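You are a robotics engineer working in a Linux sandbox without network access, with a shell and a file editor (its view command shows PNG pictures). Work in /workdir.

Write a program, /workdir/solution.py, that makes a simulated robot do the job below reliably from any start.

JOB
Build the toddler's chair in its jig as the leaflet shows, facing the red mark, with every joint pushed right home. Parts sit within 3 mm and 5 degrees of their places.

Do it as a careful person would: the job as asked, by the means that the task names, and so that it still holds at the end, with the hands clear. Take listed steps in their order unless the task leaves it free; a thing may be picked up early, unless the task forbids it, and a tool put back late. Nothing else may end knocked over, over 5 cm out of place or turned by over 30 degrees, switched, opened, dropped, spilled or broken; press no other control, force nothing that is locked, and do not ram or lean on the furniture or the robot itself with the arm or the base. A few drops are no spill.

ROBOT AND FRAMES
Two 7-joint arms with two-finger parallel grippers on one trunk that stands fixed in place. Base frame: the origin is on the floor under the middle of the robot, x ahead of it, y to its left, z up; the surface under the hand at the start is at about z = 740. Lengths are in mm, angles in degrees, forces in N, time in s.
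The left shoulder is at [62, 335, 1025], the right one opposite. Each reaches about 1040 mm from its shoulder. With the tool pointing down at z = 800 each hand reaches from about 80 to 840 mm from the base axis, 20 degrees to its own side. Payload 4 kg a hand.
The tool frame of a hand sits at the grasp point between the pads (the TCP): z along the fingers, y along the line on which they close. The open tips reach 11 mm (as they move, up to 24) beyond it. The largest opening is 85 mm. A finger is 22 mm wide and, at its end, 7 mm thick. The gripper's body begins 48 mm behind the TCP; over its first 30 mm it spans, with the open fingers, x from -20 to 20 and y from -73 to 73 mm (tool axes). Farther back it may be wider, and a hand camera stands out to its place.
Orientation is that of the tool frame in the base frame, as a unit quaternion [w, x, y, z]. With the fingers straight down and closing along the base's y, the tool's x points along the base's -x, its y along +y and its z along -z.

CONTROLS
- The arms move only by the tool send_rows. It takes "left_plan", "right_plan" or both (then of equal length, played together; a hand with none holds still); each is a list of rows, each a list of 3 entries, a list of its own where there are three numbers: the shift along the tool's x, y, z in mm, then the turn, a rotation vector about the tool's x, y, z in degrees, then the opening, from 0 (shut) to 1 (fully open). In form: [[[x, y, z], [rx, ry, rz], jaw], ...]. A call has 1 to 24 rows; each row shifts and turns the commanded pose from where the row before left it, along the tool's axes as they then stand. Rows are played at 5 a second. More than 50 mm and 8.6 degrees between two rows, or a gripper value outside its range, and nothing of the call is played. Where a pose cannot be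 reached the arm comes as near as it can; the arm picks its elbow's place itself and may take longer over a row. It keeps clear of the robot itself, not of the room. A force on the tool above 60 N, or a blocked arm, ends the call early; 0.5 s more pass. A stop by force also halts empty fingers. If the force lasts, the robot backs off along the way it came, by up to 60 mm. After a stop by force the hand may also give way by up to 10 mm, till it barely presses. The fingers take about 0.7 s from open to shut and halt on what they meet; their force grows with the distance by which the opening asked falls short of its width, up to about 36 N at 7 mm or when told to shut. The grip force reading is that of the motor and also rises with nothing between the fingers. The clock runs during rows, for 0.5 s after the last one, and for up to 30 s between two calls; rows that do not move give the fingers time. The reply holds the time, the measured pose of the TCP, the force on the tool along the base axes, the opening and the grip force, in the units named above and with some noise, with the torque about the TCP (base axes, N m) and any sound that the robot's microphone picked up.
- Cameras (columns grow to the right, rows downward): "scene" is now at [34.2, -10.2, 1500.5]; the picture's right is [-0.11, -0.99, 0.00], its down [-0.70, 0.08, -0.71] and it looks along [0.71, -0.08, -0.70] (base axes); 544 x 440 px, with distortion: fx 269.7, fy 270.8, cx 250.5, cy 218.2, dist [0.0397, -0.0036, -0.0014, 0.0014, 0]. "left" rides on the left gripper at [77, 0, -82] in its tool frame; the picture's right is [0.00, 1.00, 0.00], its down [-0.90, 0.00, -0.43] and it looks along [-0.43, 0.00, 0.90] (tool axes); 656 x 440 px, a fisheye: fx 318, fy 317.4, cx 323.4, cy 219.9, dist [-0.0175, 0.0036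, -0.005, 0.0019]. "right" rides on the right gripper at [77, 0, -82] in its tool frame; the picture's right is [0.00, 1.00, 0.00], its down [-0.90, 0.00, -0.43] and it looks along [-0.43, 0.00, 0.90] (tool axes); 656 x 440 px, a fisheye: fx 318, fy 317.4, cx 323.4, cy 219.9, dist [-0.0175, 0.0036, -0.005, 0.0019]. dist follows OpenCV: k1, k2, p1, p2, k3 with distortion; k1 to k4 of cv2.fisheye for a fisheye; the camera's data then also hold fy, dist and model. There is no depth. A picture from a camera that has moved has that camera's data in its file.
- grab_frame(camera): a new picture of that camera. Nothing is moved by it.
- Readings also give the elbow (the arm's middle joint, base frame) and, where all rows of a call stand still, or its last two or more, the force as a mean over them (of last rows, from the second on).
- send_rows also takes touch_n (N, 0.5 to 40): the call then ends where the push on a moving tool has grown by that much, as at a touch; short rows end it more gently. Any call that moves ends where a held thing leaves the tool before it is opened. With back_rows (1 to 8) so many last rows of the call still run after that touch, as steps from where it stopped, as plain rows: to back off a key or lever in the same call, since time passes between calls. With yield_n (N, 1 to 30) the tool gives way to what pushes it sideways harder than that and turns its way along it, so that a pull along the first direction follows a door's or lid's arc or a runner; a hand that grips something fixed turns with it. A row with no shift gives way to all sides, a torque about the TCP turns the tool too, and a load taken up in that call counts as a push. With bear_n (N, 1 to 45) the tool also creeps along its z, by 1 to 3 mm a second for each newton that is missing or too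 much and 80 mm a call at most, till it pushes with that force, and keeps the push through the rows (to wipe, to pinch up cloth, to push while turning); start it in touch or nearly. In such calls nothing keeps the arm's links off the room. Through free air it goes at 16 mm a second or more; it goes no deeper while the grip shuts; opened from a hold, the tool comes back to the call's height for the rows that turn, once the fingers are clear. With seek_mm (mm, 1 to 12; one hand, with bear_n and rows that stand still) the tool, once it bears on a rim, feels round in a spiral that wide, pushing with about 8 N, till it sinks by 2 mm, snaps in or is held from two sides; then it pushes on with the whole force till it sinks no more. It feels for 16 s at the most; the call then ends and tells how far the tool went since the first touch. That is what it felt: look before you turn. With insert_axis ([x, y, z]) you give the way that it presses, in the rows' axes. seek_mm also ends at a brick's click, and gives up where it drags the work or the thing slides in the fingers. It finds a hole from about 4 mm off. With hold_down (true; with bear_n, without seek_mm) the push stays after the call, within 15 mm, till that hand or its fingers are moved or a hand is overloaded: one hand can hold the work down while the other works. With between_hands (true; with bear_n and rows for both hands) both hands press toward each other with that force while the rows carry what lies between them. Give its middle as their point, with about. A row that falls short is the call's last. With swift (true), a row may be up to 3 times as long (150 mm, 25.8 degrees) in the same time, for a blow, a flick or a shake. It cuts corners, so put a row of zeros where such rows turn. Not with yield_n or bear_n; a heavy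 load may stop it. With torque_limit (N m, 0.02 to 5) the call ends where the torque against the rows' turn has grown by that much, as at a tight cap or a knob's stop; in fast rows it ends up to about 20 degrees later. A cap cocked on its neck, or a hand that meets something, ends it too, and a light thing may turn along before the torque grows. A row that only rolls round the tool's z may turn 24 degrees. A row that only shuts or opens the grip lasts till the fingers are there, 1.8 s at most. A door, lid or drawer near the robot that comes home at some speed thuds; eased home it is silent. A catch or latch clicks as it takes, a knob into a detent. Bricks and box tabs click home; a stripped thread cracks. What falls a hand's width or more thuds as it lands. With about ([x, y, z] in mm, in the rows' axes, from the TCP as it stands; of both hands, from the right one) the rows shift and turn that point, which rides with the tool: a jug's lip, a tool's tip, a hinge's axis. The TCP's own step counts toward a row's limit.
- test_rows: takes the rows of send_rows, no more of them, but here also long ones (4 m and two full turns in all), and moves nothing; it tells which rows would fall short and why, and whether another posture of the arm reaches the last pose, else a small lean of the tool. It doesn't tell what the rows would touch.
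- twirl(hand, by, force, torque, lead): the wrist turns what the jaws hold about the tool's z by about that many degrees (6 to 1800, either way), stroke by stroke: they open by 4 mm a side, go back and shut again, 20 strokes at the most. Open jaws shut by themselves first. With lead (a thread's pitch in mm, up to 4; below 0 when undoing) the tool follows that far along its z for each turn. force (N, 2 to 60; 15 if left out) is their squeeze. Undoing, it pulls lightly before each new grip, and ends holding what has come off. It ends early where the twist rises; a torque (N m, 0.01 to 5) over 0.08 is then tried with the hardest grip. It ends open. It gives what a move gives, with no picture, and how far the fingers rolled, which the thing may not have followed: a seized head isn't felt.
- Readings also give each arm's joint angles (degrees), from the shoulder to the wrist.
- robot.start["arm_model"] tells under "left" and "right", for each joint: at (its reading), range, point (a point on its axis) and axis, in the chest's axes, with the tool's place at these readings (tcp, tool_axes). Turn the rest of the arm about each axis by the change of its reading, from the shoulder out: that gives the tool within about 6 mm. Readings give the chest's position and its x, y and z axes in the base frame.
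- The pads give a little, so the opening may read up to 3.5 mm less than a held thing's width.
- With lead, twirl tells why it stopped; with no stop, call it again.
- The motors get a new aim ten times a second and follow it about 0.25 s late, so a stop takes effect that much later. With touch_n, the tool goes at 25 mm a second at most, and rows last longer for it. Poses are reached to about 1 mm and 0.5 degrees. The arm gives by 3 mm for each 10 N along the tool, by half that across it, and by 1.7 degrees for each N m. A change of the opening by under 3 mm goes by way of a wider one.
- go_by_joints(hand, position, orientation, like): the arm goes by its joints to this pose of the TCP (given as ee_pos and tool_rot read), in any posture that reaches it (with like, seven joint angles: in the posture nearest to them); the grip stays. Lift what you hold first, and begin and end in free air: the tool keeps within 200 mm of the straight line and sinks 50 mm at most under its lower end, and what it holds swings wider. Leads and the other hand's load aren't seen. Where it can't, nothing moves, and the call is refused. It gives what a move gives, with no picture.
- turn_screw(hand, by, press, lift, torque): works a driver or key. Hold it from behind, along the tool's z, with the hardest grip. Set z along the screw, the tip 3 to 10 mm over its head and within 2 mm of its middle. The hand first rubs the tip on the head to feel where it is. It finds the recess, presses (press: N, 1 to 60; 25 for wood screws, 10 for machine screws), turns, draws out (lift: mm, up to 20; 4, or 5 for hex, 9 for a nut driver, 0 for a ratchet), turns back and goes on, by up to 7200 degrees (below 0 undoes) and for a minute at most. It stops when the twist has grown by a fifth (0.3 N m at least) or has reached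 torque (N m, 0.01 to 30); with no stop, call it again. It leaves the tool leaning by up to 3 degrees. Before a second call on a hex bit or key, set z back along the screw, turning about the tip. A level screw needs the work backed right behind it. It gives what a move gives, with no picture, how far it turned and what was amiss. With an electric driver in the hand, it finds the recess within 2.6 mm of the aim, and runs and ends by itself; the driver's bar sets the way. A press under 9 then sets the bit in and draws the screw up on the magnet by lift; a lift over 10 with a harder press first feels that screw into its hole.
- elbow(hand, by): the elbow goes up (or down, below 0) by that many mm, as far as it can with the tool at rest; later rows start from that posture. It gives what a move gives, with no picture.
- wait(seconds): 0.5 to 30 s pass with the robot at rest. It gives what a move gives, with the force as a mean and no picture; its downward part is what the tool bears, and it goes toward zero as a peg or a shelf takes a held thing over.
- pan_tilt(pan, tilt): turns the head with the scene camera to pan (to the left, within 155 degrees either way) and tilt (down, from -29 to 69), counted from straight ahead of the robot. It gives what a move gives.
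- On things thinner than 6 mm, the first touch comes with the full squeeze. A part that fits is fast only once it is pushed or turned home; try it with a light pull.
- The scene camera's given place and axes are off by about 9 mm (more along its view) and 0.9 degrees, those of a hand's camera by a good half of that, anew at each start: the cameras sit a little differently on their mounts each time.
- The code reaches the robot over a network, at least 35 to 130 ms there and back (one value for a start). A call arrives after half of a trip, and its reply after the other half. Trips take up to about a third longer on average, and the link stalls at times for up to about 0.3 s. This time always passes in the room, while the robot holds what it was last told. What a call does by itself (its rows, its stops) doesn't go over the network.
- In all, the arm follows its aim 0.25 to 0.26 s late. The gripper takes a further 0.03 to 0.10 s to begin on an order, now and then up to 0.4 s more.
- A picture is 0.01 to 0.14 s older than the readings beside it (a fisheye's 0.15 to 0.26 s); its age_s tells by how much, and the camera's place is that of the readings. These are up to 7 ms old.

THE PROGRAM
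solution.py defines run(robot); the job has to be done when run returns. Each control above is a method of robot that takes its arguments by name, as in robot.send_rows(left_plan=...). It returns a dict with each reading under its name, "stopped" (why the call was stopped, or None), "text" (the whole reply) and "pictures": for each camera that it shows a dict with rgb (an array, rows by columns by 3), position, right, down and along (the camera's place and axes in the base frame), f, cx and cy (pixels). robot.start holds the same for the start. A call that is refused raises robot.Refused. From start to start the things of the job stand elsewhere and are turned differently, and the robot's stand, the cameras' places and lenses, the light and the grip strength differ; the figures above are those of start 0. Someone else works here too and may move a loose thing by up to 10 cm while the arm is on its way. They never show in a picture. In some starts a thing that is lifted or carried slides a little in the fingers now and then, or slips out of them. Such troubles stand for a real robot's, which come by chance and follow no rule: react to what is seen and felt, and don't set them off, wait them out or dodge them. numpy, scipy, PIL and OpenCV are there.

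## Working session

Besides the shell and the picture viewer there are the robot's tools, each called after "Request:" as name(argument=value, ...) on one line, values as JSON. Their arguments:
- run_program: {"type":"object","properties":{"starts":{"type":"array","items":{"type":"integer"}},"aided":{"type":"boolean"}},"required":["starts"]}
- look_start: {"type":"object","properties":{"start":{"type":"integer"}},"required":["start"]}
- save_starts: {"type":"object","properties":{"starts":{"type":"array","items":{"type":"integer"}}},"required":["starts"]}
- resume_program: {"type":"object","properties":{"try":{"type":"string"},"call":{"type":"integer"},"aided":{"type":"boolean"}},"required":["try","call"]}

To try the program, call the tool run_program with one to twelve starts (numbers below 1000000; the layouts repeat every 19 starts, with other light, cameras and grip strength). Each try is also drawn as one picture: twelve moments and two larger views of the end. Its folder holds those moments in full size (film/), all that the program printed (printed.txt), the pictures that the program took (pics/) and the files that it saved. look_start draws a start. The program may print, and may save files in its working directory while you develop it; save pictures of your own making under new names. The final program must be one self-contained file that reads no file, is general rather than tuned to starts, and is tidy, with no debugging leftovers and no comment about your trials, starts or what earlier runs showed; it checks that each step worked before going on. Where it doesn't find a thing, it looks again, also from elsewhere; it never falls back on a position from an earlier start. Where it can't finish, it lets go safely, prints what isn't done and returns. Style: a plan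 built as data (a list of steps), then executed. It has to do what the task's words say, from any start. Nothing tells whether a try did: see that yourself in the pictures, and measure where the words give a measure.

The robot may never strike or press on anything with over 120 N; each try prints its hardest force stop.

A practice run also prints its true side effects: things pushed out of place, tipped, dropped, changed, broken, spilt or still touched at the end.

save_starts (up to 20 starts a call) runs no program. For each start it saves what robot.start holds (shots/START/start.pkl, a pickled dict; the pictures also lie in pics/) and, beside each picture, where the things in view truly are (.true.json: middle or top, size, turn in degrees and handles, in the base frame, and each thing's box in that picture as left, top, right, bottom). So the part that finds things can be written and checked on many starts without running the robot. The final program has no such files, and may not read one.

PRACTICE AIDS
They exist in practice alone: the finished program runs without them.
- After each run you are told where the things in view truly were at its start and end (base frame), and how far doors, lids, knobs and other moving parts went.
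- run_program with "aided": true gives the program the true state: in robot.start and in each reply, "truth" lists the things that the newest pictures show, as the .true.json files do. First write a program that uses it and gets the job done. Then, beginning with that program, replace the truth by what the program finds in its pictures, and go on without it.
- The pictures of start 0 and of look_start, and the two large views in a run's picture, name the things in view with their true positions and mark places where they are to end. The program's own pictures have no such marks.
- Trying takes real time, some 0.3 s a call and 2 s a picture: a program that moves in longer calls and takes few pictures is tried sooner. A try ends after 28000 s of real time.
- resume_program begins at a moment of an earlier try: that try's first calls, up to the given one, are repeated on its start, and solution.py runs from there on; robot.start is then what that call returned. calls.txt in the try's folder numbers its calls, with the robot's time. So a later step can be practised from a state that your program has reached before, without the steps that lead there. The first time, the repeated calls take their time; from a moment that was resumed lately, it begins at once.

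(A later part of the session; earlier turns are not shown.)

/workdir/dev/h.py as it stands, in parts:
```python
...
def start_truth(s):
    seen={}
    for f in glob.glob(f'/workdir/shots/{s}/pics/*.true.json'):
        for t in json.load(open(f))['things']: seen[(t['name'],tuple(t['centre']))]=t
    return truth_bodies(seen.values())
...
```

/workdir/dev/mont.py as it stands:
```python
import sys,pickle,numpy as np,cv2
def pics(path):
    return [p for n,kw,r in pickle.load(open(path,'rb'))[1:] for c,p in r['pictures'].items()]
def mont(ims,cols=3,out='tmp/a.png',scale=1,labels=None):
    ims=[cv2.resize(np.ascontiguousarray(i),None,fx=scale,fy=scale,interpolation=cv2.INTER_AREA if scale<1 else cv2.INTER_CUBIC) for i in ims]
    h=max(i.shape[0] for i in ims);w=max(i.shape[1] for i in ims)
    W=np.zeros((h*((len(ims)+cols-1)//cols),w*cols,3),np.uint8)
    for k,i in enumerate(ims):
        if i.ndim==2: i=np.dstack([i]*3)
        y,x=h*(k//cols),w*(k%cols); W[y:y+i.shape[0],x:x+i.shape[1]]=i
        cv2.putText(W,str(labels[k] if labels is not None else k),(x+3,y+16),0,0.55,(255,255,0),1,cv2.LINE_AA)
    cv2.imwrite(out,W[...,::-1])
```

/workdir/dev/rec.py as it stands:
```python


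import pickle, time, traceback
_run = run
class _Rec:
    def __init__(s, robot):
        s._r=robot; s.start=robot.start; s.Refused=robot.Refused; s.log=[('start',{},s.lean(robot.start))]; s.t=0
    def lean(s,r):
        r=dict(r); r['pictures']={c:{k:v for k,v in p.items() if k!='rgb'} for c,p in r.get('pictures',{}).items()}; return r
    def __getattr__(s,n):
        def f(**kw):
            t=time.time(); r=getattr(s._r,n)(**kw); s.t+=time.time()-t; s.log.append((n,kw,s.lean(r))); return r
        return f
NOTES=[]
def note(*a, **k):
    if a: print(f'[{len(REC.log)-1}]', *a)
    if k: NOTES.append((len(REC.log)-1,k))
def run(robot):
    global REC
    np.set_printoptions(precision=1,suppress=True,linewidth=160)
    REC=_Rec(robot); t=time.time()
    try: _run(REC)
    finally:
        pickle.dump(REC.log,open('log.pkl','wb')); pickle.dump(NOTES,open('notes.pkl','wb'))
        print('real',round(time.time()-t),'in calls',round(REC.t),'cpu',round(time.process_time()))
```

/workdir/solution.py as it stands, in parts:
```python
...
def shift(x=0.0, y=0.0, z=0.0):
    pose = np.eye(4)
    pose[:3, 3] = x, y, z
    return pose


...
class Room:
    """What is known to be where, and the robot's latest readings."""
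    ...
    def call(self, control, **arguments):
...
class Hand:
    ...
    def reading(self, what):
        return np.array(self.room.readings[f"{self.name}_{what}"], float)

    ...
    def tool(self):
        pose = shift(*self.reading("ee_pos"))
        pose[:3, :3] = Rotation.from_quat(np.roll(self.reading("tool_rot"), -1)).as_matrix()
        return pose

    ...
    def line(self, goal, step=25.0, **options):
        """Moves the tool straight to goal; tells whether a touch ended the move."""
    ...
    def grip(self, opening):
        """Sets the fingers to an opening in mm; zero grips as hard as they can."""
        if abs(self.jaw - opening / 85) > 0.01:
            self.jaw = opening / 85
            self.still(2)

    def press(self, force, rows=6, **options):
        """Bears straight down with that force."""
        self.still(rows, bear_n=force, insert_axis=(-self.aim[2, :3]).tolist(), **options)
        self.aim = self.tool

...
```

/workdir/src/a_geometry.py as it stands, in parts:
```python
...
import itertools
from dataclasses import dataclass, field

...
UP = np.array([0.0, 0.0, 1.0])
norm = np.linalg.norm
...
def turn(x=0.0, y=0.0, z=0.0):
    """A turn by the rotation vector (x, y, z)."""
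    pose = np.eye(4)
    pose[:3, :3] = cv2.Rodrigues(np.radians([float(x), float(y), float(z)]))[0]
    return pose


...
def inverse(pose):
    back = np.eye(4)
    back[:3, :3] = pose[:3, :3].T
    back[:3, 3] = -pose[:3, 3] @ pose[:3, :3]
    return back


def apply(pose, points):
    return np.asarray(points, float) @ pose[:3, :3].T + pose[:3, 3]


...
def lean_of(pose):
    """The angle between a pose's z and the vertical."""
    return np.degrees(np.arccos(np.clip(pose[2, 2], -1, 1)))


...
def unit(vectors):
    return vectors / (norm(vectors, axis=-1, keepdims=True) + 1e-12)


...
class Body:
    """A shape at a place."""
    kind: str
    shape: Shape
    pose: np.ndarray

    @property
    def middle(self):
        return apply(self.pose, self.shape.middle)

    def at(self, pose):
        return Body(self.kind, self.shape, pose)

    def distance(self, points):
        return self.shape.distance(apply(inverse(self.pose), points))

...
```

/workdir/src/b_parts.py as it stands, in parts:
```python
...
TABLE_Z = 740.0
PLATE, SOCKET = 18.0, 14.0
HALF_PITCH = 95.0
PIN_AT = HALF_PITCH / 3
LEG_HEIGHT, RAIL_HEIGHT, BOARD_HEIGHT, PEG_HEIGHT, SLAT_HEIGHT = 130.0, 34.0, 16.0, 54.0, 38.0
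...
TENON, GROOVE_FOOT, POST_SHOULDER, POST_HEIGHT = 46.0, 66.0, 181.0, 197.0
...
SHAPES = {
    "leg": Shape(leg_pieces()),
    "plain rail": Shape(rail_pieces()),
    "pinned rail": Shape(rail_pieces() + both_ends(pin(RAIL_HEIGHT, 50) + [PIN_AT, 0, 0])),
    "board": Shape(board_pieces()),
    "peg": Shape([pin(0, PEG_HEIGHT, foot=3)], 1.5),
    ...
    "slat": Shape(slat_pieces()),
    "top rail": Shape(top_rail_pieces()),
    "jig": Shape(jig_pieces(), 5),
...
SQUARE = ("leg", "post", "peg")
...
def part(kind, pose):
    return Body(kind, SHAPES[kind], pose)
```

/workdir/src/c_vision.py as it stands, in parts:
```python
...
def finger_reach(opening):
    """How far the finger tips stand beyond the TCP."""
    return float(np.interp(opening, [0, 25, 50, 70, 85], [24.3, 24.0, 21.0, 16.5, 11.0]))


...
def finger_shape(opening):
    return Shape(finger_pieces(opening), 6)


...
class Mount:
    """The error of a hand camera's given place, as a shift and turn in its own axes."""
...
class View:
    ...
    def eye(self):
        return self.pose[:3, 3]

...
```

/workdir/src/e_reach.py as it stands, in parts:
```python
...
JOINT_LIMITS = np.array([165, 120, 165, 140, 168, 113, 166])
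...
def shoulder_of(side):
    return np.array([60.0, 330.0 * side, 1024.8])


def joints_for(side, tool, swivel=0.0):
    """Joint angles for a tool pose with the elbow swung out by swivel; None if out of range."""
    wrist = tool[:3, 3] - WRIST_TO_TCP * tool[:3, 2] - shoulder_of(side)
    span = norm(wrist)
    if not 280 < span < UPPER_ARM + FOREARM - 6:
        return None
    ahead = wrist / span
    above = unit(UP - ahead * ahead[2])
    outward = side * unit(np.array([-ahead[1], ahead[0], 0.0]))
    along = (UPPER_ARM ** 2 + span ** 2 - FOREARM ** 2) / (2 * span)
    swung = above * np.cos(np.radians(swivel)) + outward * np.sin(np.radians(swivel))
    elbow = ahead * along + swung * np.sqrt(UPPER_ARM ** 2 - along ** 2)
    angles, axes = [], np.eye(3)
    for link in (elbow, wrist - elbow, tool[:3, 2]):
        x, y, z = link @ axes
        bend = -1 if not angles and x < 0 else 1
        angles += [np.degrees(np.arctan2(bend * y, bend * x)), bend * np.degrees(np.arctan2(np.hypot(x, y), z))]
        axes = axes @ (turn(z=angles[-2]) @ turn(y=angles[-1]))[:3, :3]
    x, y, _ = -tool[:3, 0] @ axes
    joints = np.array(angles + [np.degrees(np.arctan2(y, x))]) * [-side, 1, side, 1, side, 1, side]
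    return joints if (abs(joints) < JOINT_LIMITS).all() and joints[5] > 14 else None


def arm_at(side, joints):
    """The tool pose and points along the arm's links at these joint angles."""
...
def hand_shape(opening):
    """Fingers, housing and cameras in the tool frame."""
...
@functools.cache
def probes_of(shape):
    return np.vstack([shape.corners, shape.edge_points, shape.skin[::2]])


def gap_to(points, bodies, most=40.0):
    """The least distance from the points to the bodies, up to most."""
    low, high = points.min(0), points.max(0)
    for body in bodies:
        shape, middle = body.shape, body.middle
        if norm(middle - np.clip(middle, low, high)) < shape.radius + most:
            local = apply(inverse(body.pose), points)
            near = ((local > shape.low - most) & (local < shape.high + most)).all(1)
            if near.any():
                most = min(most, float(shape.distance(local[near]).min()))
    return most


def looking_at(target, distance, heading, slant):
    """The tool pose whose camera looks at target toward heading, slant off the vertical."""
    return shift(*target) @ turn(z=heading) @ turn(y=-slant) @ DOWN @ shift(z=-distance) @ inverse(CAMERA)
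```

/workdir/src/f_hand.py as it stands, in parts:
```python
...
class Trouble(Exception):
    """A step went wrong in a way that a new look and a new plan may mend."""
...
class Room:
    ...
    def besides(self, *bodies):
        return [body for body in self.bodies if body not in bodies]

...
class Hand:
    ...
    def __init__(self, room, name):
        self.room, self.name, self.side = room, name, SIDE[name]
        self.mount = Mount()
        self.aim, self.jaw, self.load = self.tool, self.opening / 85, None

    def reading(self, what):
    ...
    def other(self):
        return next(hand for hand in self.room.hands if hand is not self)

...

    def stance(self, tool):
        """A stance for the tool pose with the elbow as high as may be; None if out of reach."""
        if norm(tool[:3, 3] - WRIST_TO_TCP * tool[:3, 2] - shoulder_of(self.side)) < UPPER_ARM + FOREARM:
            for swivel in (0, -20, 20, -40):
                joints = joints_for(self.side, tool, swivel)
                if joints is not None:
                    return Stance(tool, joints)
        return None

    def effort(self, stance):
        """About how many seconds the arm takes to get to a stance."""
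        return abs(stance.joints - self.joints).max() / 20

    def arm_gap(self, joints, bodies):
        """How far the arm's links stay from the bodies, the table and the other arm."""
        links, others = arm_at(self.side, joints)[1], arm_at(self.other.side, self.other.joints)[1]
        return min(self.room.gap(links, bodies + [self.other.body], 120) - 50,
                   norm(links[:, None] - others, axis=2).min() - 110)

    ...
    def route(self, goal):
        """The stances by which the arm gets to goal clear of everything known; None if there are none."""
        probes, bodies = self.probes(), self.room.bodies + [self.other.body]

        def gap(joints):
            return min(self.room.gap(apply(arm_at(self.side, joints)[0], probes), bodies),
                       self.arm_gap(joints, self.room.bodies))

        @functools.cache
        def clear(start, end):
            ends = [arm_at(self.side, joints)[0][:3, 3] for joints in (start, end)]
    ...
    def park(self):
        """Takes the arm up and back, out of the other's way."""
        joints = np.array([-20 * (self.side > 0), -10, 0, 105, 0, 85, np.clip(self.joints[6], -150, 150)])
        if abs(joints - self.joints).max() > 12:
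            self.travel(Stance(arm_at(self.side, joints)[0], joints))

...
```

Request:
resume_program(try="010_start18", call=163)

```text
start 18: the program ran to its end; ended at 324 s after 22 calls; force stops 0; side effects: tc rail2 is still touched; picture: runs/011_start18/film.png
truly, at the start (base frame, mm): slotted leg middle [406.0, -218.0, 805.0], turned 76.0 degrees; slotted leg middle [404.0, -283.0, 805.0], turned -151.0 degrees; slotted leg middle [403.0, -357.0, 805.0], turned -97.0 degrees; slotted leg middle [447.0, -428.0, 805.0], turned 2.0 degrees; plain rail middle [469.0, -286.0, 757.0], turned -81.0 degrees; plain rail middle [525.0, -252.0, 757.0], turned -94.0 degrees; pinned rail middle [588.0, -233.0, 765.0], turned -74.0 degrees; pinned rail middle [910.0, -251.0, 765.0], turned -161.0 degrees; seat board middle [389.0, 335.0, 748.0], turned -90.0 degrees; seat board middle [485.0, 290.0, 748.0], turned -86.0 degrees; seat board middle [585.0, 349.0, 748.0], turned -96.0 degrees; seat board middle [676.0, 285.0, 748.0], turned -90.0 degrees; square peg middle [531.0, -449.0, 793.0], turned -83.0 degrees; square peg middle [585.0, -442.0, 793.0], turned -83.0 degrees; grooved post middle [660.0, -434.0, 844.0], turned -83.0 degrees; grooved post middle [724.0, -426.0, 844.0], turned 97.0 degrees
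truly, at the end (base frame, mm): slotted leg middle [626.0, 100.0, 823.0], turned 180.0 degrees; slotted leg middle [435.0, 100.0, 823.0], turned -90.0 degrees; slotted leg middle [435.0, -90.0, 823.0], turned 0.0 degrees; slotted leg middle [626.0, -90.0, 823.0], turned 90.0 degrees; plain rail middle [469.0, -286.0, 757.0], turned -81.0 degrees; plain rail middle [626.0, 6.0, 871.0], turned -90.0 degrees; pinned rail middle [588.0, -233.0, 765.0], turned -74.0 degrees; pinned rail middle [910.0, -251.0, 765.0], turned -161.0 degrees; seat board middle [389.0, 335.0, 748.0], turned -90.0 degrees; seat board middle [485.0, 290.0, 748.0], turned -86.0 degrees; seat board middle [585.0, 349.0, 748.0], turned -96.0 degrees; seat board middle [676.0, 285.0, 748.0], turned -90.0 degrees; square peg middle [531.0, -449.0, 793.0], turned -83.0 degrees; square peg middle [585.0, -442.0, 793.0], turned -83.0 degrees; grooved post middle [660.0, -434.0, 844.0], turned -83.0 degrees; grooved post middle [724.0, -426.0, 844.0], turned 97.0 degrees
[2] pull 1.5 [-0.1 -0.1 -0.8]
[4] pull 4.7 [-0.2 -0.3 -0.7]
[6] pull 7.9 [-0.2 -0.5 -0.3]
[7] press 12 -0.3 [-1.7 -1.5 12.2] None joints allow a turn about the tool's z of: [60.0, -320.0]|chest position: [-0.3, -0.0, 1024.7]|chest axes: [[1.0, 0.0, 0.0003], [0.0, 1.0, 0.0001], [-0.0003, -0.0001, 1.0]]|head pan, tilt: [1.2, 52.6]
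[10] pull -0.4 [-0.2 -0.7  4.8]
[12] pull -0.4 [-0.2 -0.2  2.6]
[14] pull 1.6 [-0.1 -0.3 -1.1]
[15] press 24 -0.5 [-5.3 -4.4 23.2] None joints allow a turn about the tool's z of: [60.0, -320.0]|chest position: [-0.6, -0.1, 1024.8]|chest axes: [[1.0, 0.0, 0.0006], [0.0, 1.0, 0.0001], [-0.0006, -0.0001, 1.0]]|head pan, tilt: [1.2, 52.6]
[18] pull -0.5 [-3.3 -3.  15.1]
[20] pull -0.5 [-2.2 -2.1 11.5]
[22] pull -0.5 [-1.5 -2.6  7.7]
real 31 in calls 31 cpu 1
```

```bash
cd /workdir; cat > dev/main_pull.py <<'E'
def run(robot):
    room=Room(robot)
    h=min(room.hands,key=lambda h:h.tool[2,3]); h.jaw=0; z=h.tool[2,3]; T=h.tool
    def pull(n):
        o=[]
        for i in range(n):
            h.line(shift(z=3)@h.aim,3); room.call('wait',seconds=0.5); o.append((float(round(h.tool[2,3]-z,1)),float(h.reading('mean force')[2])))
        note(o)
    h.press(24,10); pull(9)
    h.aim=h.tool; h.line(T); h.grip(30); h.line(shift(z=50)@T); h.grip(0)
    for x in (-65,65,0):
        h.line(shift(z=36)@T@shift(x=x)); h.press(45,14); note(h.tool[2,3]-z,h.reading('ft_force'),room.readings.get('heard'),room.readings['stopped']); h.line(shift(z=50)@h.aim); note(h.tool[:3,3]-h.aim[:3,3]); h.aim=h.tool
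    h.grip(32); h.line(T); h.grip(0); pull(4)
E
cat src/[a-f]_*.py dev/main_pull.py dev/rec.py > solution.py
```

```text
(no output)
```

Request:
resume_program(try="010_start18", call=163)

```text
start 18: the program ran to its end; ended at 354 s after 43 calls; force stops 0; side effects: tc rail2 is still touched; picture: runs/012_start18/film.png
truly, at the start (base frame, mm): slotted leg middle [406.0, -218.0, 805.0], turned 76.0 degrees; slotted leg middle [404.0, -283.0, 805.0], turned -151.0 degrees; slotted leg middle [403.0, -357.0, 805.0], turned -97.0 degrees; slotted leg middle [447.0, -428.0, 805.0], turned 2.0 degrees; plain rail middle [469.0, -286.0, 757.0], turned -81.0 degrees; plain rail middle [525.0, -252.0, 757.0], turned -94.0 degrees; pinned rail middle [588.0, -233.0, 765.0], turned -74.0 degrees; pinned rail middle [910.0, -251.0, 765.0], turned -161.0 degrees; seat board middle [389.0, 335.0, 748.0], turned -90.0 degrees; seat board middle [485.0, 290.0, 748.0], turned -86.0 degrees; seat board middle [585.0, 349.0, 748.0], turned -96.0 degrees; seat board middle [676.0, 285.0, 748.0], turned -90.0 degrees; square peg middle [531.0, -449.0, 793.0], turned -83.0 degrees; square peg middle [585.0, -442.0, 793.0], turned -83.0 degrees; grooved post middle [660.0, -434.0, 844.0], turned -83.0 degrees; grooved post middle [724.0, -426.0, 844.0], turned 97.0 degrees
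truly, at the end (base frame, mm): slotted leg middle [625.0, 100.0, 823.0], turned 180.0 degrees; slotted leg middle [435.0, 100.0, 823.0], turned -90.0 degrees; slotted leg middle [435.0, -90.0, 823.0], turned 0.0 degrees; slotted leg middle [625.0, -90.0, 823.0], turned 90.0 degrees; plain rail middle [469.0, -286.0, 757.0], turned -81.0 degrees; plain rail middle [625.0, 6.0, 883.0], turned -90.0 degrees; pinned rail middle [588.0, -233.0, 765.0], turned -74.0 degrees; pinned rail middle [910.0, -251.0, 765.0], turned -161.0 degrees; seat board middle [389.0, 335.0, 748.0], turned -90.0 degrees; seat board middle [485.0, 290.0, 748.0], turned -86.0 degrees; seat board middle [585.0, 349.0, 748.0], turned -96.0 degrees; seat board middle [676.0, 285.0, 748.0], turned -90.0 degrees; square peg middle [531.0, -449.0, 793.0], turned -83.0 degrees; square peg middle [585.0, -442.0, 793.0], turned -83.0 degrees; grooved post middle [660.0, -434.0, 844.0], turned -83.0 degrees; grooved post middle [724.0, -426.0, 844.0], turned 97.0 degrees
[19] [(-0.3, 19.81), (-0.3, 16.15), (-0.4, 12.08), (-0.4, 8.25), (-0.4, 4.55), (-0.3, 0.57), (2.8, -0.11), (6.0, -0.9), (9.5, -0.89)]
[25] 28.5 [-9.2 -7.6 45.4] None None
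[26] [ -2.2   2.9 -38.8]
[28] 28.799999999999955 [-5.4 -4.7 45. ] None None
[29] [ -2.7  -1.1 -35.4]
[31] 28.699999999999932 [-7.1 -6.3 44.1] None None
[32] [ -1.6  -1.6 -37.1]
[43] [(3.5, -0.84), (7.1, -0.85), (10.0, -0.4), (13.0, -0.33)]
real 49 in calls 49 cpu 1
```

```bash
cd /workdir; cat > src/g_plan.py <<'E'
# ---------------------------------------------------------------------------- the leaflet's steps

@dataclass(eq=False)
class Step:
    """One part to be set in one place."""
    name: str
    kind: str
    place: np.ndarray   # in the plan: from the middle of the jig's plate
    depth: float = 0.0  # how far the part sinks from meeting its joint till it is home
    early: float = 0.0  # how far short of home the fingers may let go where they have no room
    pushes: tuple = ()  # where along its top it is then pushed home


def at(x, y, z, heading):
    return shift(x, y, z) @ turn(z=heading)


BACK, FRONT, LEFT, RIGHT = HALF_PITCH, -HALF_PITCH, HALF_PITCH, -HALF_PITCH
RAIL_FOOT = LEG_HEIGHT - RAIL_HEIGHT
SEAT = LEG_HEIGHT + BOARD_HEIGHT
POST_FOOT = SEAT - TENON
SLAT_FEET = {name: GROOVE_FOOT + i * SLAT_HEIGHT for i, name in enumerate(("lowest", "middle", "highest"))}

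PLAN = [
    Step("back left leg", "leg", at(BACK, LEFT, 0, 180), SOCKET),
    Step("back right leg", "leg", at(BACK, RIGHT, 0, 90), SOCKET),
    Step("front left leg", "leg", at(FRONT, LEFT, 0, 270), SOCKET),
    Step("front right leg", "leg", at(FRONT, RIGHT, 0, 0), SOCKET),
    Step("back rail", "plain rail", at(BACK, 0, RAIL_FOOT, 90), RAIL_HEIGHT),
    Step("front rail", "plain rail", at(FRONT, 0, RAIL_FOOT, 90), RAIL_HEIGHT),
    Step("left rail", "pinned rail", at(0, LEFT, RAIL_FOOT, 0), RAIL_HEIGHT),
    Step("right rail", "pinned rail", at(0, RIGHT, RAIL_FOOT, 0), RAIL_HEIGHT),
    Step("rear middle board", "board", at(PIN_AT, 0, LEG_HEIGHT, 90), BOARD_HEIGHT, 11, (0,)),
    Step("front middle board", "board", at(-PIN_AT, 0, LEG_HEIGHT, 90), BOARD_HEIGHT, 11, (0,)),
    Step("back board", "board", at(BACK, 0, LEG_HEIGHT, 90), BOARD_HEIGHT, 15, (0,)),
    Step("front board", "board", at(FRONT, 0, LEG_HEIGHT, 90), BOARD_HEIGHT, 15, (0,)),
    Step("left peg", "peg", at(FRONT, LEFT, SEAT - PEG_HEIGHT, 0), PEG_HEIGHT, 32, (0,)),
    Step("right peg", "peg", at(FRONT, RIGHT, SEAT - PEG_HEIGHT, 0), PEG_HEIGHT, 32, (0,)),
    Step("left post", "post", at(BACK, LEFT, POST_FOOT, 270), TENON),
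    Step("right post", "post", at(BACK, RIGHT, POST_FOOT, 90), TENON),
    *(Step(f"{name} slat", "slat", at(BACK, 0, POST_FOOT + foot, 90), POST_HEIGHT - foot,
           POST_SHOULDER - foot - 20, (0,)) for name, foot in SLAT_FEET.items()),
    Step("top rail", "top rail", at(BACK, 0, POST_FOOT + POST_SHOULDER, 90),
         POST_HEIGHT - POST_SHOULDER, 11, (0,)),
]


E
cat > src/h_grasp.py <<'E'
# ---------------------------------------------------------------------------- choosing grasps

ACROSS = {"x": turn(z=90), "y": np.eye(4), "z": turn(x=90)}

# For each kind: the axes across which it is gripped, its width there, how far the pads reach past
# the spot, and the spots as (x, z, cost).
RAIL_HOLDS = [("y", 18, 12, [(0, 17, 0), (25, 17, 2), (55, 17, 9)]), ("z", 34, 5, [(0, 17, 0)])]
HOLDS = {
    "leg": [("xy", 38, 14, [(0, 102, 0), (0, 65, 3), (0, 28, 3)])],
    "plain rail": RAIL_HOLDS,
    "pinned rail": RAIL_HOLDS,
    "board": [("y", 56, 5, [(0, 8, 0), (15, 8, 3)]), ("y", 56, 1, [(0, 8, 1.5), (15, 8, 5)])],
    "peg": [("xy", 12, 8, [(0, 39, 0), (0, 15, 0)]), ("xy", 12, 3, [(0, 44, 2), (0, 10, 2)])],
    "post": [("xy", 28, 10, [(0, 152, 0), (0, 110, 3)])],
    "slat": [("y", 8, 12, [(0, 19, 0), (12, 19, 1), (24, 19, 2), (36, 19, 4)]),
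             ("z", 24, 1.5, [(0, 19, 0), (25, 19, 2)])],
    "top rail": [("y", 24, 16, [(0, 26, 0), (20, 26, 1), (40, 26, 4)]), ("z", 52, 8, [(0, 26, 0)])],
}
LEAST_GAP = 1.0


@dataclass(eq=False)
class Grasp:
    """The tool's pose in the frame of a part, and the part's width there."""
    pose: np.ndarray
    width: float
    cost: float = 0.0


@dataclass(eq=False)
class Approach:
    """The hand looks from lookout, swings to entry, goes straight to tool and leaves by exit."""
    lookout: Stance
    entry: Stance
    tool: np.ndarray
    exit: np.ndarray
    opening: float
    cost: float


@dataclass(eq=False)
class Carry:
    """One hand takes one part to the place of a step."""
    hand: Hand
    body: Body
    grasp: Grasp
    roll: float
    pick: Approach
    step: Step
    put: Approach


@functools.cache
def grasps_of(kind):
    grasps = []
    for axes, width, bite, spots in HOLDS[kind]:
        spots = spots + [(-x, z, cost) for x, z, cost in spots if x]
        for axis, (x, z, cost), pitch, flip in itertools.product(axes, spots, np.arange(0, 360, 7.5), (0, 180)):
            skew = np.radians(abs((pitch + 45) % 90 - 45))
            tip = (bite - 11 * np.sin(skew)) / np.cos(skew)
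            pose = shift(x, 0, z) @ ACROSS[axis] @ turn(y=pitch) @ turn(z=flip)
            grasp = Grasp(pose @ shift(z=tip - finger_reach(width)), width, cost)
            probes = probes_of(hand_shape(width - 8))
            behind_pads = probes[probes[:, 2] < finger_reach(width) - 47]
            if SHAPES[kind].distance(apply(grasp.pose, behind_pads)).min() > 0:
                grasps.append(grasp)
    return grasps


def symmetries(kind):
    """The turns that leave a part as it was."""
    yaws = {"leg": (0,), "post": (0,), "peg": (0, 90, 180, 270)}.get(kind, (0, 180))
    turns = [turn(z=yaw) for yaw in yaws]
    if kind in ("plain rail", "board", "slat", "peg"):
        turns += [pose @ shift(z=SHAPES[kind].high[2]) @ turn(x=180) for pose in turns]
    return turns


def slant_of(tool):
    """The angle between the fingers and straight down."""
    return 180 - lean_of(tool)


def way_out(hand, tool, body, opening, bodies):
    """The pose straight back from tool where the fingers are clear of body, and the least gap so far."""
    probes, between = probes_of(hand_shape(round(opening))), probes_of(finger_shape(0))
    upward = [unit(UP - tool[2, 1] * tool[:3, 1])] if abs(tool[2, 1]) < 0.7 else []
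    for direction in upward + [-tool[:3, 2]]:
        gap = 15.0
        for distance in range(0, 110, 6):
            pose = shift(*direction * distance) @ tool
            gap = hand.room.gap(apply(pose, probes), bodies, gap)
            if gap < LEAST_GAP or gap_to(apply(pose, probes), [body], 5) < LEAST_GAP:
                break
            if gap_to(apply(pose, between), [body], 15) > 10:
                if hand.stance(pose):
                    return pose, gap
                break
    return None, 0.0


def lookout_over(hand, tool, rise):
    """A stance that much over the tool pose, drawn toward the shoulder as far as reach demands."""
    inward = unit((shoulder_of(hand.side) - tool[:3, 3]) * [1, 1, 0])
    stances = (hand.stance(shift(*inward * distance + rise * UP) @ tool) for distance in (0, 20, 40, 70))
    return next(filter(None, stances), None)


def approach(hand, rise, entry, tool, leave, opening, gap, bodies):
    """The approach by these poses, if the arm can take them all in one posture."""
    stances = [lookout_over(hand, entry, rise), *map(hand.stance, (entry, tool, leave))]
    if not all(stances):
        return None
    joints = np.array([stance.joints for stance in stances])
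    if np.ptp(joints, axis=0).max() > 60 or min(hand.arm_gap(q, bodies, hand.other.rest) for q in joints[::2]) < 10:
        return None
    if hand.room.gap(apply(stances[0].tool, probes_of(hand_shape(85))), bodies, 10) < 8:
        return None
    strain = max(0.0, (abs(joints) - JOINT_LIMITS).max() + 10) + max(0.0, 28 - joints[1:, 3].min())
    return Approach(stances[0], stances[1], tool, leave, opening, 8 / (gap + 1) + strain / 8)


def pick_approach(hand, body, grasp, roll):
    """With a roll the fingers close askew, and the part rights itself between them."""
    spot = apply(grasp.pose, [0, 0, 12])
    tool = body.pose @ shift(*spot) @ turn(x=roll) @ shift(*-spot) @ grasp.pose
    if not hand.stance(tool):
        return None
    bodies = hand.room.besides(body)
    for spare, cost in ((14, 0), (7, 3)):
        opening = min(85.0, grasp.width + spare + 0.5 * abs(roll))
        entry, gap = way_out(hand, tool, body, opening, bodies)
        if entry is not None:
            rise = max(40.0, TABLE_Z + LEG_HEIGHT + 45 - entry[2, 3])
            lifted = shift(z=TENON + 12 if body.kind == "post" else 42) @ tool
            way = approach(hand, rise, entry, tool, lifted, opening, gap, bodies)
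            return way and replace(way, cost=way.cost + cost)
    return None


def put_approach(hand, step, grasp, bodies):
    """The approach that takes a part so held as near to home as the hand has room to go."""
    home, opening = step.place @ grasp.pose, grasp.width + 6
    entry = shift(z=step.depth + 6) @ home
    if slant_of(home) > 95 or not hand.stance(entry):
        return None
    probes = apply(home, probes_of(hand_shape(round(opening))))
    early, gap = None, 15.0
    for height in np.linspace(step.depth + 6, 0, 23):
        here = hand.room.gap(probes + height * UP, bodies, gap)
        if here < (3 if step.kind == "slat" else LEAST_GAP):
            break
        early, gap = height, here
    if early is None or early > step.early:
        return None
    tool = shift(z=early) @ home
    leave, _ = way_out(hand, tool, part(step.kind, shift(z=early) @ step.place), opening, bodies)
    if leave is None:
        return None
    if abs(tool[2, 1]) < 0.7 and entry[2, 3] > leave[2, 3]:
        leave = entry
    way = approach(hand, 30, entry, tool, leave, opening, gap, bodies)
    return way and replace(way, cost=way.cost + slant_of(tool) / 10 + early / 6)


def direct_carry(room, step, parts):
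    """The cheapest way for one hand to carry one of the parts to the step's place, or None."""
    @functools.cache
    def puts(hand, body, grasp):
        alike = [replace(step, place=step.place @ symmetry) for symmetry in symmetries(step.kind)]
        return [(same, put) for same in alike if (put := put_approach(hand, same, grasp, room.besides(body)))]

    rolls = [0] if step.kind in SQUARE + ("board",) else range(-30, 31, 6)
    options = [(grasp.cost + slant / 20 + abs(roll) / 3, body, grasp, roll)
               for body in parts for grasp in grasps_of(step.kind)
               if (slant := slant_of(body.pose @ grasp.pose)) < 70 for roll in rolls]
    best, least = None, np.inf
    for (cost, body, grasp, roll), hand in itertools.product(sorted(options, key=lambda o: o[0]), room.hands):
        pick = cost < least and puts(hand, body, grasp) and pick_approach(hand, body, grasp, roll)
        for same, put in puts(hand, body, grasp) if pick else []:
            total = cost + pick.cost + put.cost + abs(pick.lookout.joints - put.lookout.joints).max() / 90
            total += max(0.0, -hand.side * body.middle[1]) / 150
            if total < least:
                best, least = Carry(hand, body, grasp, roll, pick, same, put), total
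    return best


def free_places(room, body):
    """Places on the table, near and easy to reach, where a part can be set down for a new grip."""
    attitudes = [np.eye(4)] if body.kind not in ("post", "peg") else []
    if lean_of(body.pose) > 45:
        down = np.eye(3)[abs(body.pose[2, :3]).argmax()] * np.sign(body.pose[2, :3])
        attitudes.append(turn(*90 * np.cross(down, UP)) if down[2] == 0 else turn(x=90))
    others = room.besides(body)
    x, y, _ = room.jig.middle
    spots = [np.array([x + dx, y + dy]) for dx in range(-110, 130, 30) for dy in range(-480, 481, 40)]
    for yaw, attitude, side in itertools.product((90, 0, 180, 270, 45, 135), attitudes, (1, -1)):
        pose = turn(z=yaw) @ attitude @ shift(*-body.shape.middle)
        pose = shift(z=TABLE_Z - apply(pose, body.shape.corners)[:, 2].min()) @ pose
        probes, handy = apply(pose, probes_of(body.shape)), [480, 280 * side * np.sign(body.middle[1] - y)]
        for spot in sorted(spots, key=lambda spot: norm(spot - handy))[:60]:
            if gap_to(probes + [*spot, 0], others, 50) > 35:
                yield Step("table", body.kind, shift(*spot) @ pose, 4)
                break


def plan_carry(room, step, parts):
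    """A carry to the step's place, or else to a place from where there is one."""
    carry = direct_carry(room, step, parts)
    if carry:
        return carry
    for body in parts:
        for stop in free_places(room, body):
            carry = direct_carry(room, stop, [body])
            if carry:
                pose, body.pose = body.pose, stop.place
                onward = direct_carry(room, step, [body])
                body.pose = pose
                if onward:
                    return carry
    raise Trouble(f"no hand can bring a {step.kind} to its place")


E
python - <<'E'
s=open('/workdir/src/a_geometry.py').read()
s=s.replace("dataclass, field","dataclass, replace")
open('/workdir/src/a_geometry.py','w').write(s)
s=open('/workdir/src/e_reach.py').read()
s=s.replace("FOREARM - 6","FOREARM - 4")
open('/workdir/src/e_reach.py','w').write(s)
s=open('/workdir/src/f_hand.py').read()
a=s.index('    def effort'); b=s.index('    def probes')
s=s[:a]+'''    def arm_gap(self, joints, bodies, other_joints):
        """How far the arm's links stay from the bodies, the table and the other arm."""
        (tool, links), (other_tool, others) = arm_at(self.side, joints), arm_at(-self.side, other_joints)
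        palms = [apply(pose, [[0, 0, -110], [0, 0, -50]]) for pose in (tool, other_tool)]
        girth = np.r_[np.full(len(links), 55), 110, 80]
        apart = norm(np.vstack([links, palms[0]])[:, None] - np.vstack([others, palms[1]]), axis=2)
        return min(self.room.gap(links, bodies, 120) - 50, (apart - girth - girth[:, None]).min())

'''+s[b:]
s=s.replace("        self.mount = Mount()\n","        self.mount = Mount()\n        self.rest = np.array([-20.0 * (self.side > 0), -10, 0, 105, 0, 85, 0])\n")
s=s.replace('''        probes, bodies = self.probes(), self.room.bodies + [self.other.body]''','''        probes, bodies = self.probes(), self.room.bodies''')
s=s.replace("self.arm_gap(joints, self.room.bodies))","self.arm_gap(joints, bodies, self.other.joints))")
s=s.replace("joints = np.array([-20 * (self.side > 0), -10, 0, 105, 0, 85, np.clip(self.joints[6], -150, 150)])","joints = np.r_[self.rest[:6], np.clip(self.joints[6], -150, 150)]")
a=s.index('    @property\n    def body'); b=s.index('    def stance')
s=s[:a]+s[b:]
open('/workdir/src/f_hand.py','w').write(s)
E
cat >> dev/h.py <<'E'
DEBUG=False
def fake_room(s):
    class R: pass
    r=R(); r.start=pickle.load(open(f'/workdir/shots/{s}/start.pkl','rb')); room=Room(r)
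    room.bodies=[part(k,p) for k,p in pickle.load(open(f'/workdir/tmp/kit{s}.pkl','rb'))]
    room.jig=jig=room.bodies[0]; T=start_truth(s)
    if s in (6,14): room.bodies=[b for b in room.bodies if b.kind!='leaflet']+[part('leaflet',jig.pose@shift(280,200))]
    for b in room.bodies:
        if b.kind=='post': b.pose=min(T,key=lambda x:norm(x.middle-b.middle)).pose
    room.loose=[b for b in room.bodies if b.kind in HOLDS]
    return room,[replace(st,place=jig.pose@shift(z=PLATE)@st.place) for st in PLAN]
def cdesc(c): return f"{c.hand.name[0]} s{slant_of(c.pick.tool):.0f}/{slant_of(c.put.tool):.0f} r{c.roll} g{c.grasp.cost} e{c.put.tool[2,3]-(c.step.place@c.grasp.pose)[2,3]:.0f}"
E
cat > dev/t10.py <<'E'
exec(open('dev/h.py').read())
for s in map(int,sys.argv[1:]):
    room,steps=fake_room(s); t=time.time(); out=[]
    for st in steps:
        P=[b for b in room.loose if b.kind==st.kind]
        try:
            c=plan_carry(room,st,P); via=''
            if c.step.name=='table': via=cdesc(c)+' VIA '; c.body.pose=c.step.place; c=plan_carry(room,st,P)
            b=c.body
            if via or c.roll or slant_of(c.put.tool)>31 or st.name=='lowest slat': out.append(f"{st.name}:{via}{cdesc(c)}")
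        except Trouble: b=P[0]; out.append(f"{st.name}:NONE {b.middle[:2].round()}")
        room.loose.remove(b); b.pose=st.place
    print(s,room.jig.middle[:2].round(),round(time.time()-t),' | '.join(out),flush=True)
E
export OMP_NUM_THREADS=1; timeout 550 python dev/t10.py 0 1 2 3 4 5 6 7 8 > tmp/o1 2>&1 & timeout 550 python dev/t10.py 9 10 11 12 13 14 15 16 17 18 > tmp/o2 2>&1; wait; cat tmp/o1 tmp/o2
```

```text
0 [580. -45.] 170 lowest slat:r s23/23 r0 g2 e31 | middle slat:r s23/23 r-6 g1 e0 | highest slat:r s32/30 r-12 g0 e0 | top rail:l s31/30 r6 g4 e0
1 [579.   5.] 163 right rail:r s10/7 r-6 g0 e0 | lowest slat:r s30/30 r0 g4 e12 | middle slat:r s32/30 r12 g1 e0 | highest slat:r s35/30 r18 g0 e0 | top rail:l s32/30 r12 g1 e0
9 [530.   5.] 239 right rail:NONE [877. -88.] | lowest slat:r s15/15 r0 g1 e0
10 [580.   5.] 153 lowest slat:r s30/30 r0 g1 e37 | highest slat:r s32/30 r-12 g0 e0 | top rail:l s35/30 r-18 g1 e0
```

```bash
cd /workdir; export OMP_NUM_THREADS=1; python -m cProfile -s tottime dev/t10.py 10 2>&1 | head -28 | cut -c1-150; python - <<'E'
exec(open('dev/h.py').read())
print(len(probes_of(hand_shape(30))),{k:len(grasps_of(k)) for k in HOLDS})
E
```

```text
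10 [580.   5.] 191 lowest slat:r s30/30 r0 g1 e37 | highest slat:r s32/30 r-12 g0 e0 | top rail:l s35/30 r-18 g1 e0
         151572977 function calls (151516494 primitive calls) in 191.478 seconds

   Ordered by: internal time

   ncalls  tottime  percall  cumtime  percall filename:lineno(function)
  5315965   48.126    0.000   48.126    0.000 {method 'reduce' of 'numpy.ufunc' objects}
   386255   35.318    0.000  162.208    0.000 e_reach.py:62(gap_to)
  8196481   31.252    0.000   32.563    0.000 a_geometry.py:47(apply)
  6494808   11.433    0.000   20.316    0.000 _linalg.py:2623(norm)
  6216380    5.616    0.000    5.616    0.000 _methods.py:98(_clip)
  1641112    5.279    0.000    8.350    0.000 a_geometry.py:40(inverse)
  6216380    4.533    0.000   15.466    0.000 fromnumeric.py:2241(clip)
    69158    3.816    0.000    9.130    0.000 e_reach.py:13(joints_for)
  6314800    3.697    0.000    3.697    0.000 {method 'dot' of 'numpy.ndarray' objects}
  2761375    3.672    0.000    5.068    0.000 _twodim_base_impl.py:176(eye)
   717077    3.615    0.000    3.615    0.000 {Rodrigues}
  6217032    2.449    0.000   10.941    0.000 fromnumeric.py:51(_wrapfunc)
 15178761    2.277    0.000    2.277    0.000 {built-in method numpy.asarray}
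   231332    2.264    0.000    2.554    0.000 a_geometry.py:105(_heights)
  6157072    1.857    0.000    7.352    0.000 {method 'clip' of 'numpy.ndarray' objects}
  6159685    1.663    0.000   15.773    0.000 a_geometry.py:162(middle)
   717077    1.617    0.000    6.460    0.000 a_geometry.py:29(turn)
  6542225    1.489    0.000    1.489    0.000 {method 'ravel' of 'numpy.ndarray' objects}
    35928    1.413    0.000  165.054    0.005 h_grasp.py:141(put_approach)
 12820556    1.245    0.000    1.245    0.000 {built-in method builtins.issubclass}
  6314799    1.224    0.000    1.808    0.000 _linalg.py:187(isComplexType)
    37804    1.082    0.000    6.089    0.000 e_reach.py:36(arm_at)
1037 {'leg': 368, 'plain rail': 368, 'pinned rail': 360, 'board': 372, 'peg': 768, 'post': 248, 'slat': 560, 'top rail': 216}
```

```bash
cd /workdir; python - <<'E'
s=open('/workdir/src/e_reach.py').read()
a=s.index('def gap_to'); b=s.index('def looking_at')
s=s[:a]+'''def gap_to(points, bodies, most=40.0):
    """The least distance from the points to the bodies, up to most."""
    columns = np.ascontiguousarray(points.T)
    low, high = columns.min(1), columns.max(1)
    bounds = np.reshape([bounds_of(body.shape, body.pose.tobytes()) for body in bodies], (-1, 2, 3))
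    apart = np.maximum(bounds[:, 0] - high, low - bounds[:, 1]).max(1)
    for body, bound in zip(bodies, apart):
        if bound < max(most, 0):
            shape, back = body.shape, inverse(body.pose)
            local = back[:3, :3] @ columns + back[:3, 3:]
            near = np.maximum(shape.low[:, None] - local, local - shape.high[:, None]).max(0) < most
            if near.any():
                most = min(most, float(shape.distance(local[:, near].T).min()))
    return most


'''+s[b:]
s=s.replace('def gap_to','''@functools.lru_cache(256)
def bounds_of(shape, pose_bytes):
    corners = apply(np.frombuffer(pose_bytes).reshape(4, 4), shape.corners)
    return corners.min(0), corners.max(0)


def gap_to''')
open('/workdir/src/e_reach.py','w').write(s)
s=open('/workdir/src/h_grasp.py').read()
a=s.index('def direct_carry'); b=s.index('def free_places')
s=s[:a]+'''def direct_carry(room, step, parts):
    """The cheapest way for one hand to carry one of the parts to the step's place, or None."""
    pick_for = functools.cache(pick_approach)
    put_for = functools.cache(lambda hand, same, grasp, body: put_approach(hand, same, grasp, room.besides(body)))
    alike = [replace(step, place=step.place @ symmetry) for symmetry in symmetries(step.kind)]
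    rolls = [0] if step.kind in SQUARE + ("board",) else range(-30, 31, 6)
    options = []
    for body, grasp, same in itertools.product(parts, grasps_of(step.kind), alike):
        taken, given = slant_of(body.pose @ grasp.pose), slant_of(same.place @ grasp.pose)
        for hand, roll in itertools.product(room.hands, rolls) if taken < 70 and given < 95 else []:
            across = max(0.0, -hand.side * body.middle[1])
            cost = grasp.cost + taken / 20 + given / 10 + abs(roll) / 3 + across / 100
            options.append((cost, hand, body, grasp, roll, same))
    best, least = None, np.inf
    for cost, hand, body, grasp, roll, same in sorted(options, key=lambda option: option[0]):
        if cost + 2 > least:
            break
        pick = hand.stance(same.place @ grasp.pose) and pick_for(hand, body, grasp, roll)
        put = pick and put_for(hand, same, grasp, body)
        if put:
            total = cost + pick.cost + put.cost + abs(pick.lookout.joints - put.lookout.joints).max() / 120
            if total < least:
                best, least = Carry(hand, body, grasp, roll, pick, same, put), total
    return best


'''+s[b:]
s=s.replace("    if slant_of(home) > 95 or not hand.stance(entry):","    if not hand.stance(entry):")
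open('/workdir/src/h_grasp.py','w').write(s)
E
export OMP_NUM_THREADS=1; timeout 550 python dev/t10.py 0 1 2 3 4 5 6 7 8 > tmp/o1 2>&1 & timeout 550 python dev/t10.py 9 10 11 12 13 14 15 16 17 18 > tmp/o2 2>&1; wait; cat tmp/o1 tmp/o2
```

```text
0 [580. -45.] 17 lowest slat:r s23/23 r0 g2 e31 | middle slat:r s23/23 r-6 g1 e0 | highest slat:r s25/23 r-12 g0 e0 | top rail:l s31/30 r6 g4 e0
1 [579.   5.] 15 right rail:r s10/7 r-6 g0 e0 | lowest slat:r s30/30 r0 g4 e12 | middle slat:r s32/30 r12 g1 e0 | highest slat:r s35/30 r18 g0 e0 | top rail:l s32/30 r12 g1 e0
2 [530.   5.] 12 front board:NONE [682. 314.] | lowest slat:r s15/15 r0 g1 e0 | highest slat:r s16/15 r6 g0 e0
3 [630.   5.] 33 right rail:r s6/0 r-6 g0 e0 | left post:r s38/37 r0 g0 e0 | lowest slat:r s12/0 r12 g0 e0 VIA r s45/45 r0 g1 e68 | middle slat:r s18/0 r18 g0 e0 VIA r s45/45 r0 g1 e32 | highest slat:NONE [ 908. -213.] | top rail:l s18/0 r18 g0 e0 VIA l s52/53 r0 g4 e0
4 [530.   5.] 11 front right leg:NONE [ 658. -539.] | lowest slat:r s15/15 r0 g1 e0 | middle slat:r s16/15 r6 g0 e0 | highest slat:r s23/15 r18 g0 e0
5 [530. 105.] 18 front right leg:NONE [ 621. -438.] | left post:r s38/37 r0 g0 e0 | lowest slat:r s22/22 r0 g2 e31 | middle slat:r s23/22 r6 g2 e0 | highest slat:r s25/22 r12 g1 e0
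6 [580. -45.] 14 left rail:r s16/15 r-6 g0 e0 | right rail:r s45/45 r-6 g2 e0 | lowest slat:r s22/22 r0 g2 e31 | middle slat:r s23/22 r6 g1 e0 | highest slat:r s25/22 r12 g0 e0 | top rail:l s31/30 r6 g4 e0
7 [530. 105.] 17 right rail:NONE [851. -88.] | left post:r s38/37 r0 g0 e0 | lowest slat:l s14/8 r12 g0 e0
8 [531.   5.] 11 right rail:r s23/22 r6 g0 e0 | lowest slat:r s15/15 r0 g1 e0
9 [530.   5.] 18 right rail:NONE [877. -88.] | lowest slat:r s15/15 r0 g1 e0
10 [580.   5.] 14 lowest slat:r s30/30 r0 g1 e37 | highest slat:r s32/30 r-12 g0 e0 | top rail:l s35/30 r-18 g1 e0
11 [579.   5.] 16 lowest slat:r s30/30 r0 g1 e37 | highest slat:r s32/30 r-12 g0 e0 | top rail:l s31/30 r-6 g1 e0
12 [530. 105.] 40 front rail:NONE [599. -44.] | right rail:NONE [893. -74.] | left post:r s38/37 r0 g0 e0 | lowest slat:l s19/15 r12 g1 e0
13 [580. 105.] 12 left post:r s45/45 r0 g0 e0 | lowest slat:r s38/37 r0 g1 e50 | middle slat:r s45/45 r-6 g0 e18 | highest slat:r s41/37 r-18 g1 e0
14 [630.   5.] 16 right rail:NONE [837. -66.] | left post:r s38/37 r0 g0 e0 | lowest slat:r s45/45 r0 g1 e68 | middle slat:r s46/45 r-12 g0 e18 | highest slat:r s18/0 r-18 g0 e0 VIA r s45/45 r0 g0 e0 | top rail:l s18/0 r-18 g0 e0 VIA l s52/53 r0 g4 e0
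15 [580. -45.] 18 left rail:r s16/15 r6 g0 e0 | right rail:NONE [ 879. -518.] | lowest slat:r s23/22 r6 g2 e31 | middle slat:r s25/22 r12 g1 e0 | highest slat:r s29/22 r18 g0 e0 | top rail:l s31/30 r-6 g4 e0
16 [530.   5.] 10 right rail:r s12/0 r12 g0 e0 | lowest slat:r s15/15 r0 g1 e0
17 [530.   5.] 8 lowest slat:r s15/15 r0 g1 e0
18 [530.   5.] 9 lowest slat:r s15/15 r0 g1 e0
```

```bash
cd /workdir; cat >> dev/h.py <<'E'
def plan_view(bodies,k=0.5,marks=()):
    im=np.full((int(850*k),int(1300*k),3),255,np.uint8)
    P=lambda p:np.stack([(600-p[...,1])*k,(1130-p[...,0])*k],-1).astype(np.int32)
    for b in bodies:
        for pc in b.shape.pieces: cv2.polylines(im,[cv2.convexHull(P(apply(b.pose,pc)))],True,(200,100,0) if b.kind in HOLDS else (0,0,160),1)
    for sd in (1,-1): cv2.circle(im,tuple(map(int,P(shoulder_of(sd)))),int(728*k),(0,200,0),1)
    for m in marks: cv2.circle(im,tuple(map(int,P(np.array(m)))),5,(255,0,0),-1)
    return im
E
python - <<'E'
exec(open('dev/h.py').read())
S={2:(682,314),3:(908,-213),4:(658,-539),5:(621,-438),7:(851,-88),9:(877,-88),12:(599,-44),14:(837,-66),15:(879,-518)}
mont([plan_view(fake_room(s)[0].bodies,marks=[m]) for s,m in S.items()],labels=list(S))
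E
```

```text
(no output)
```

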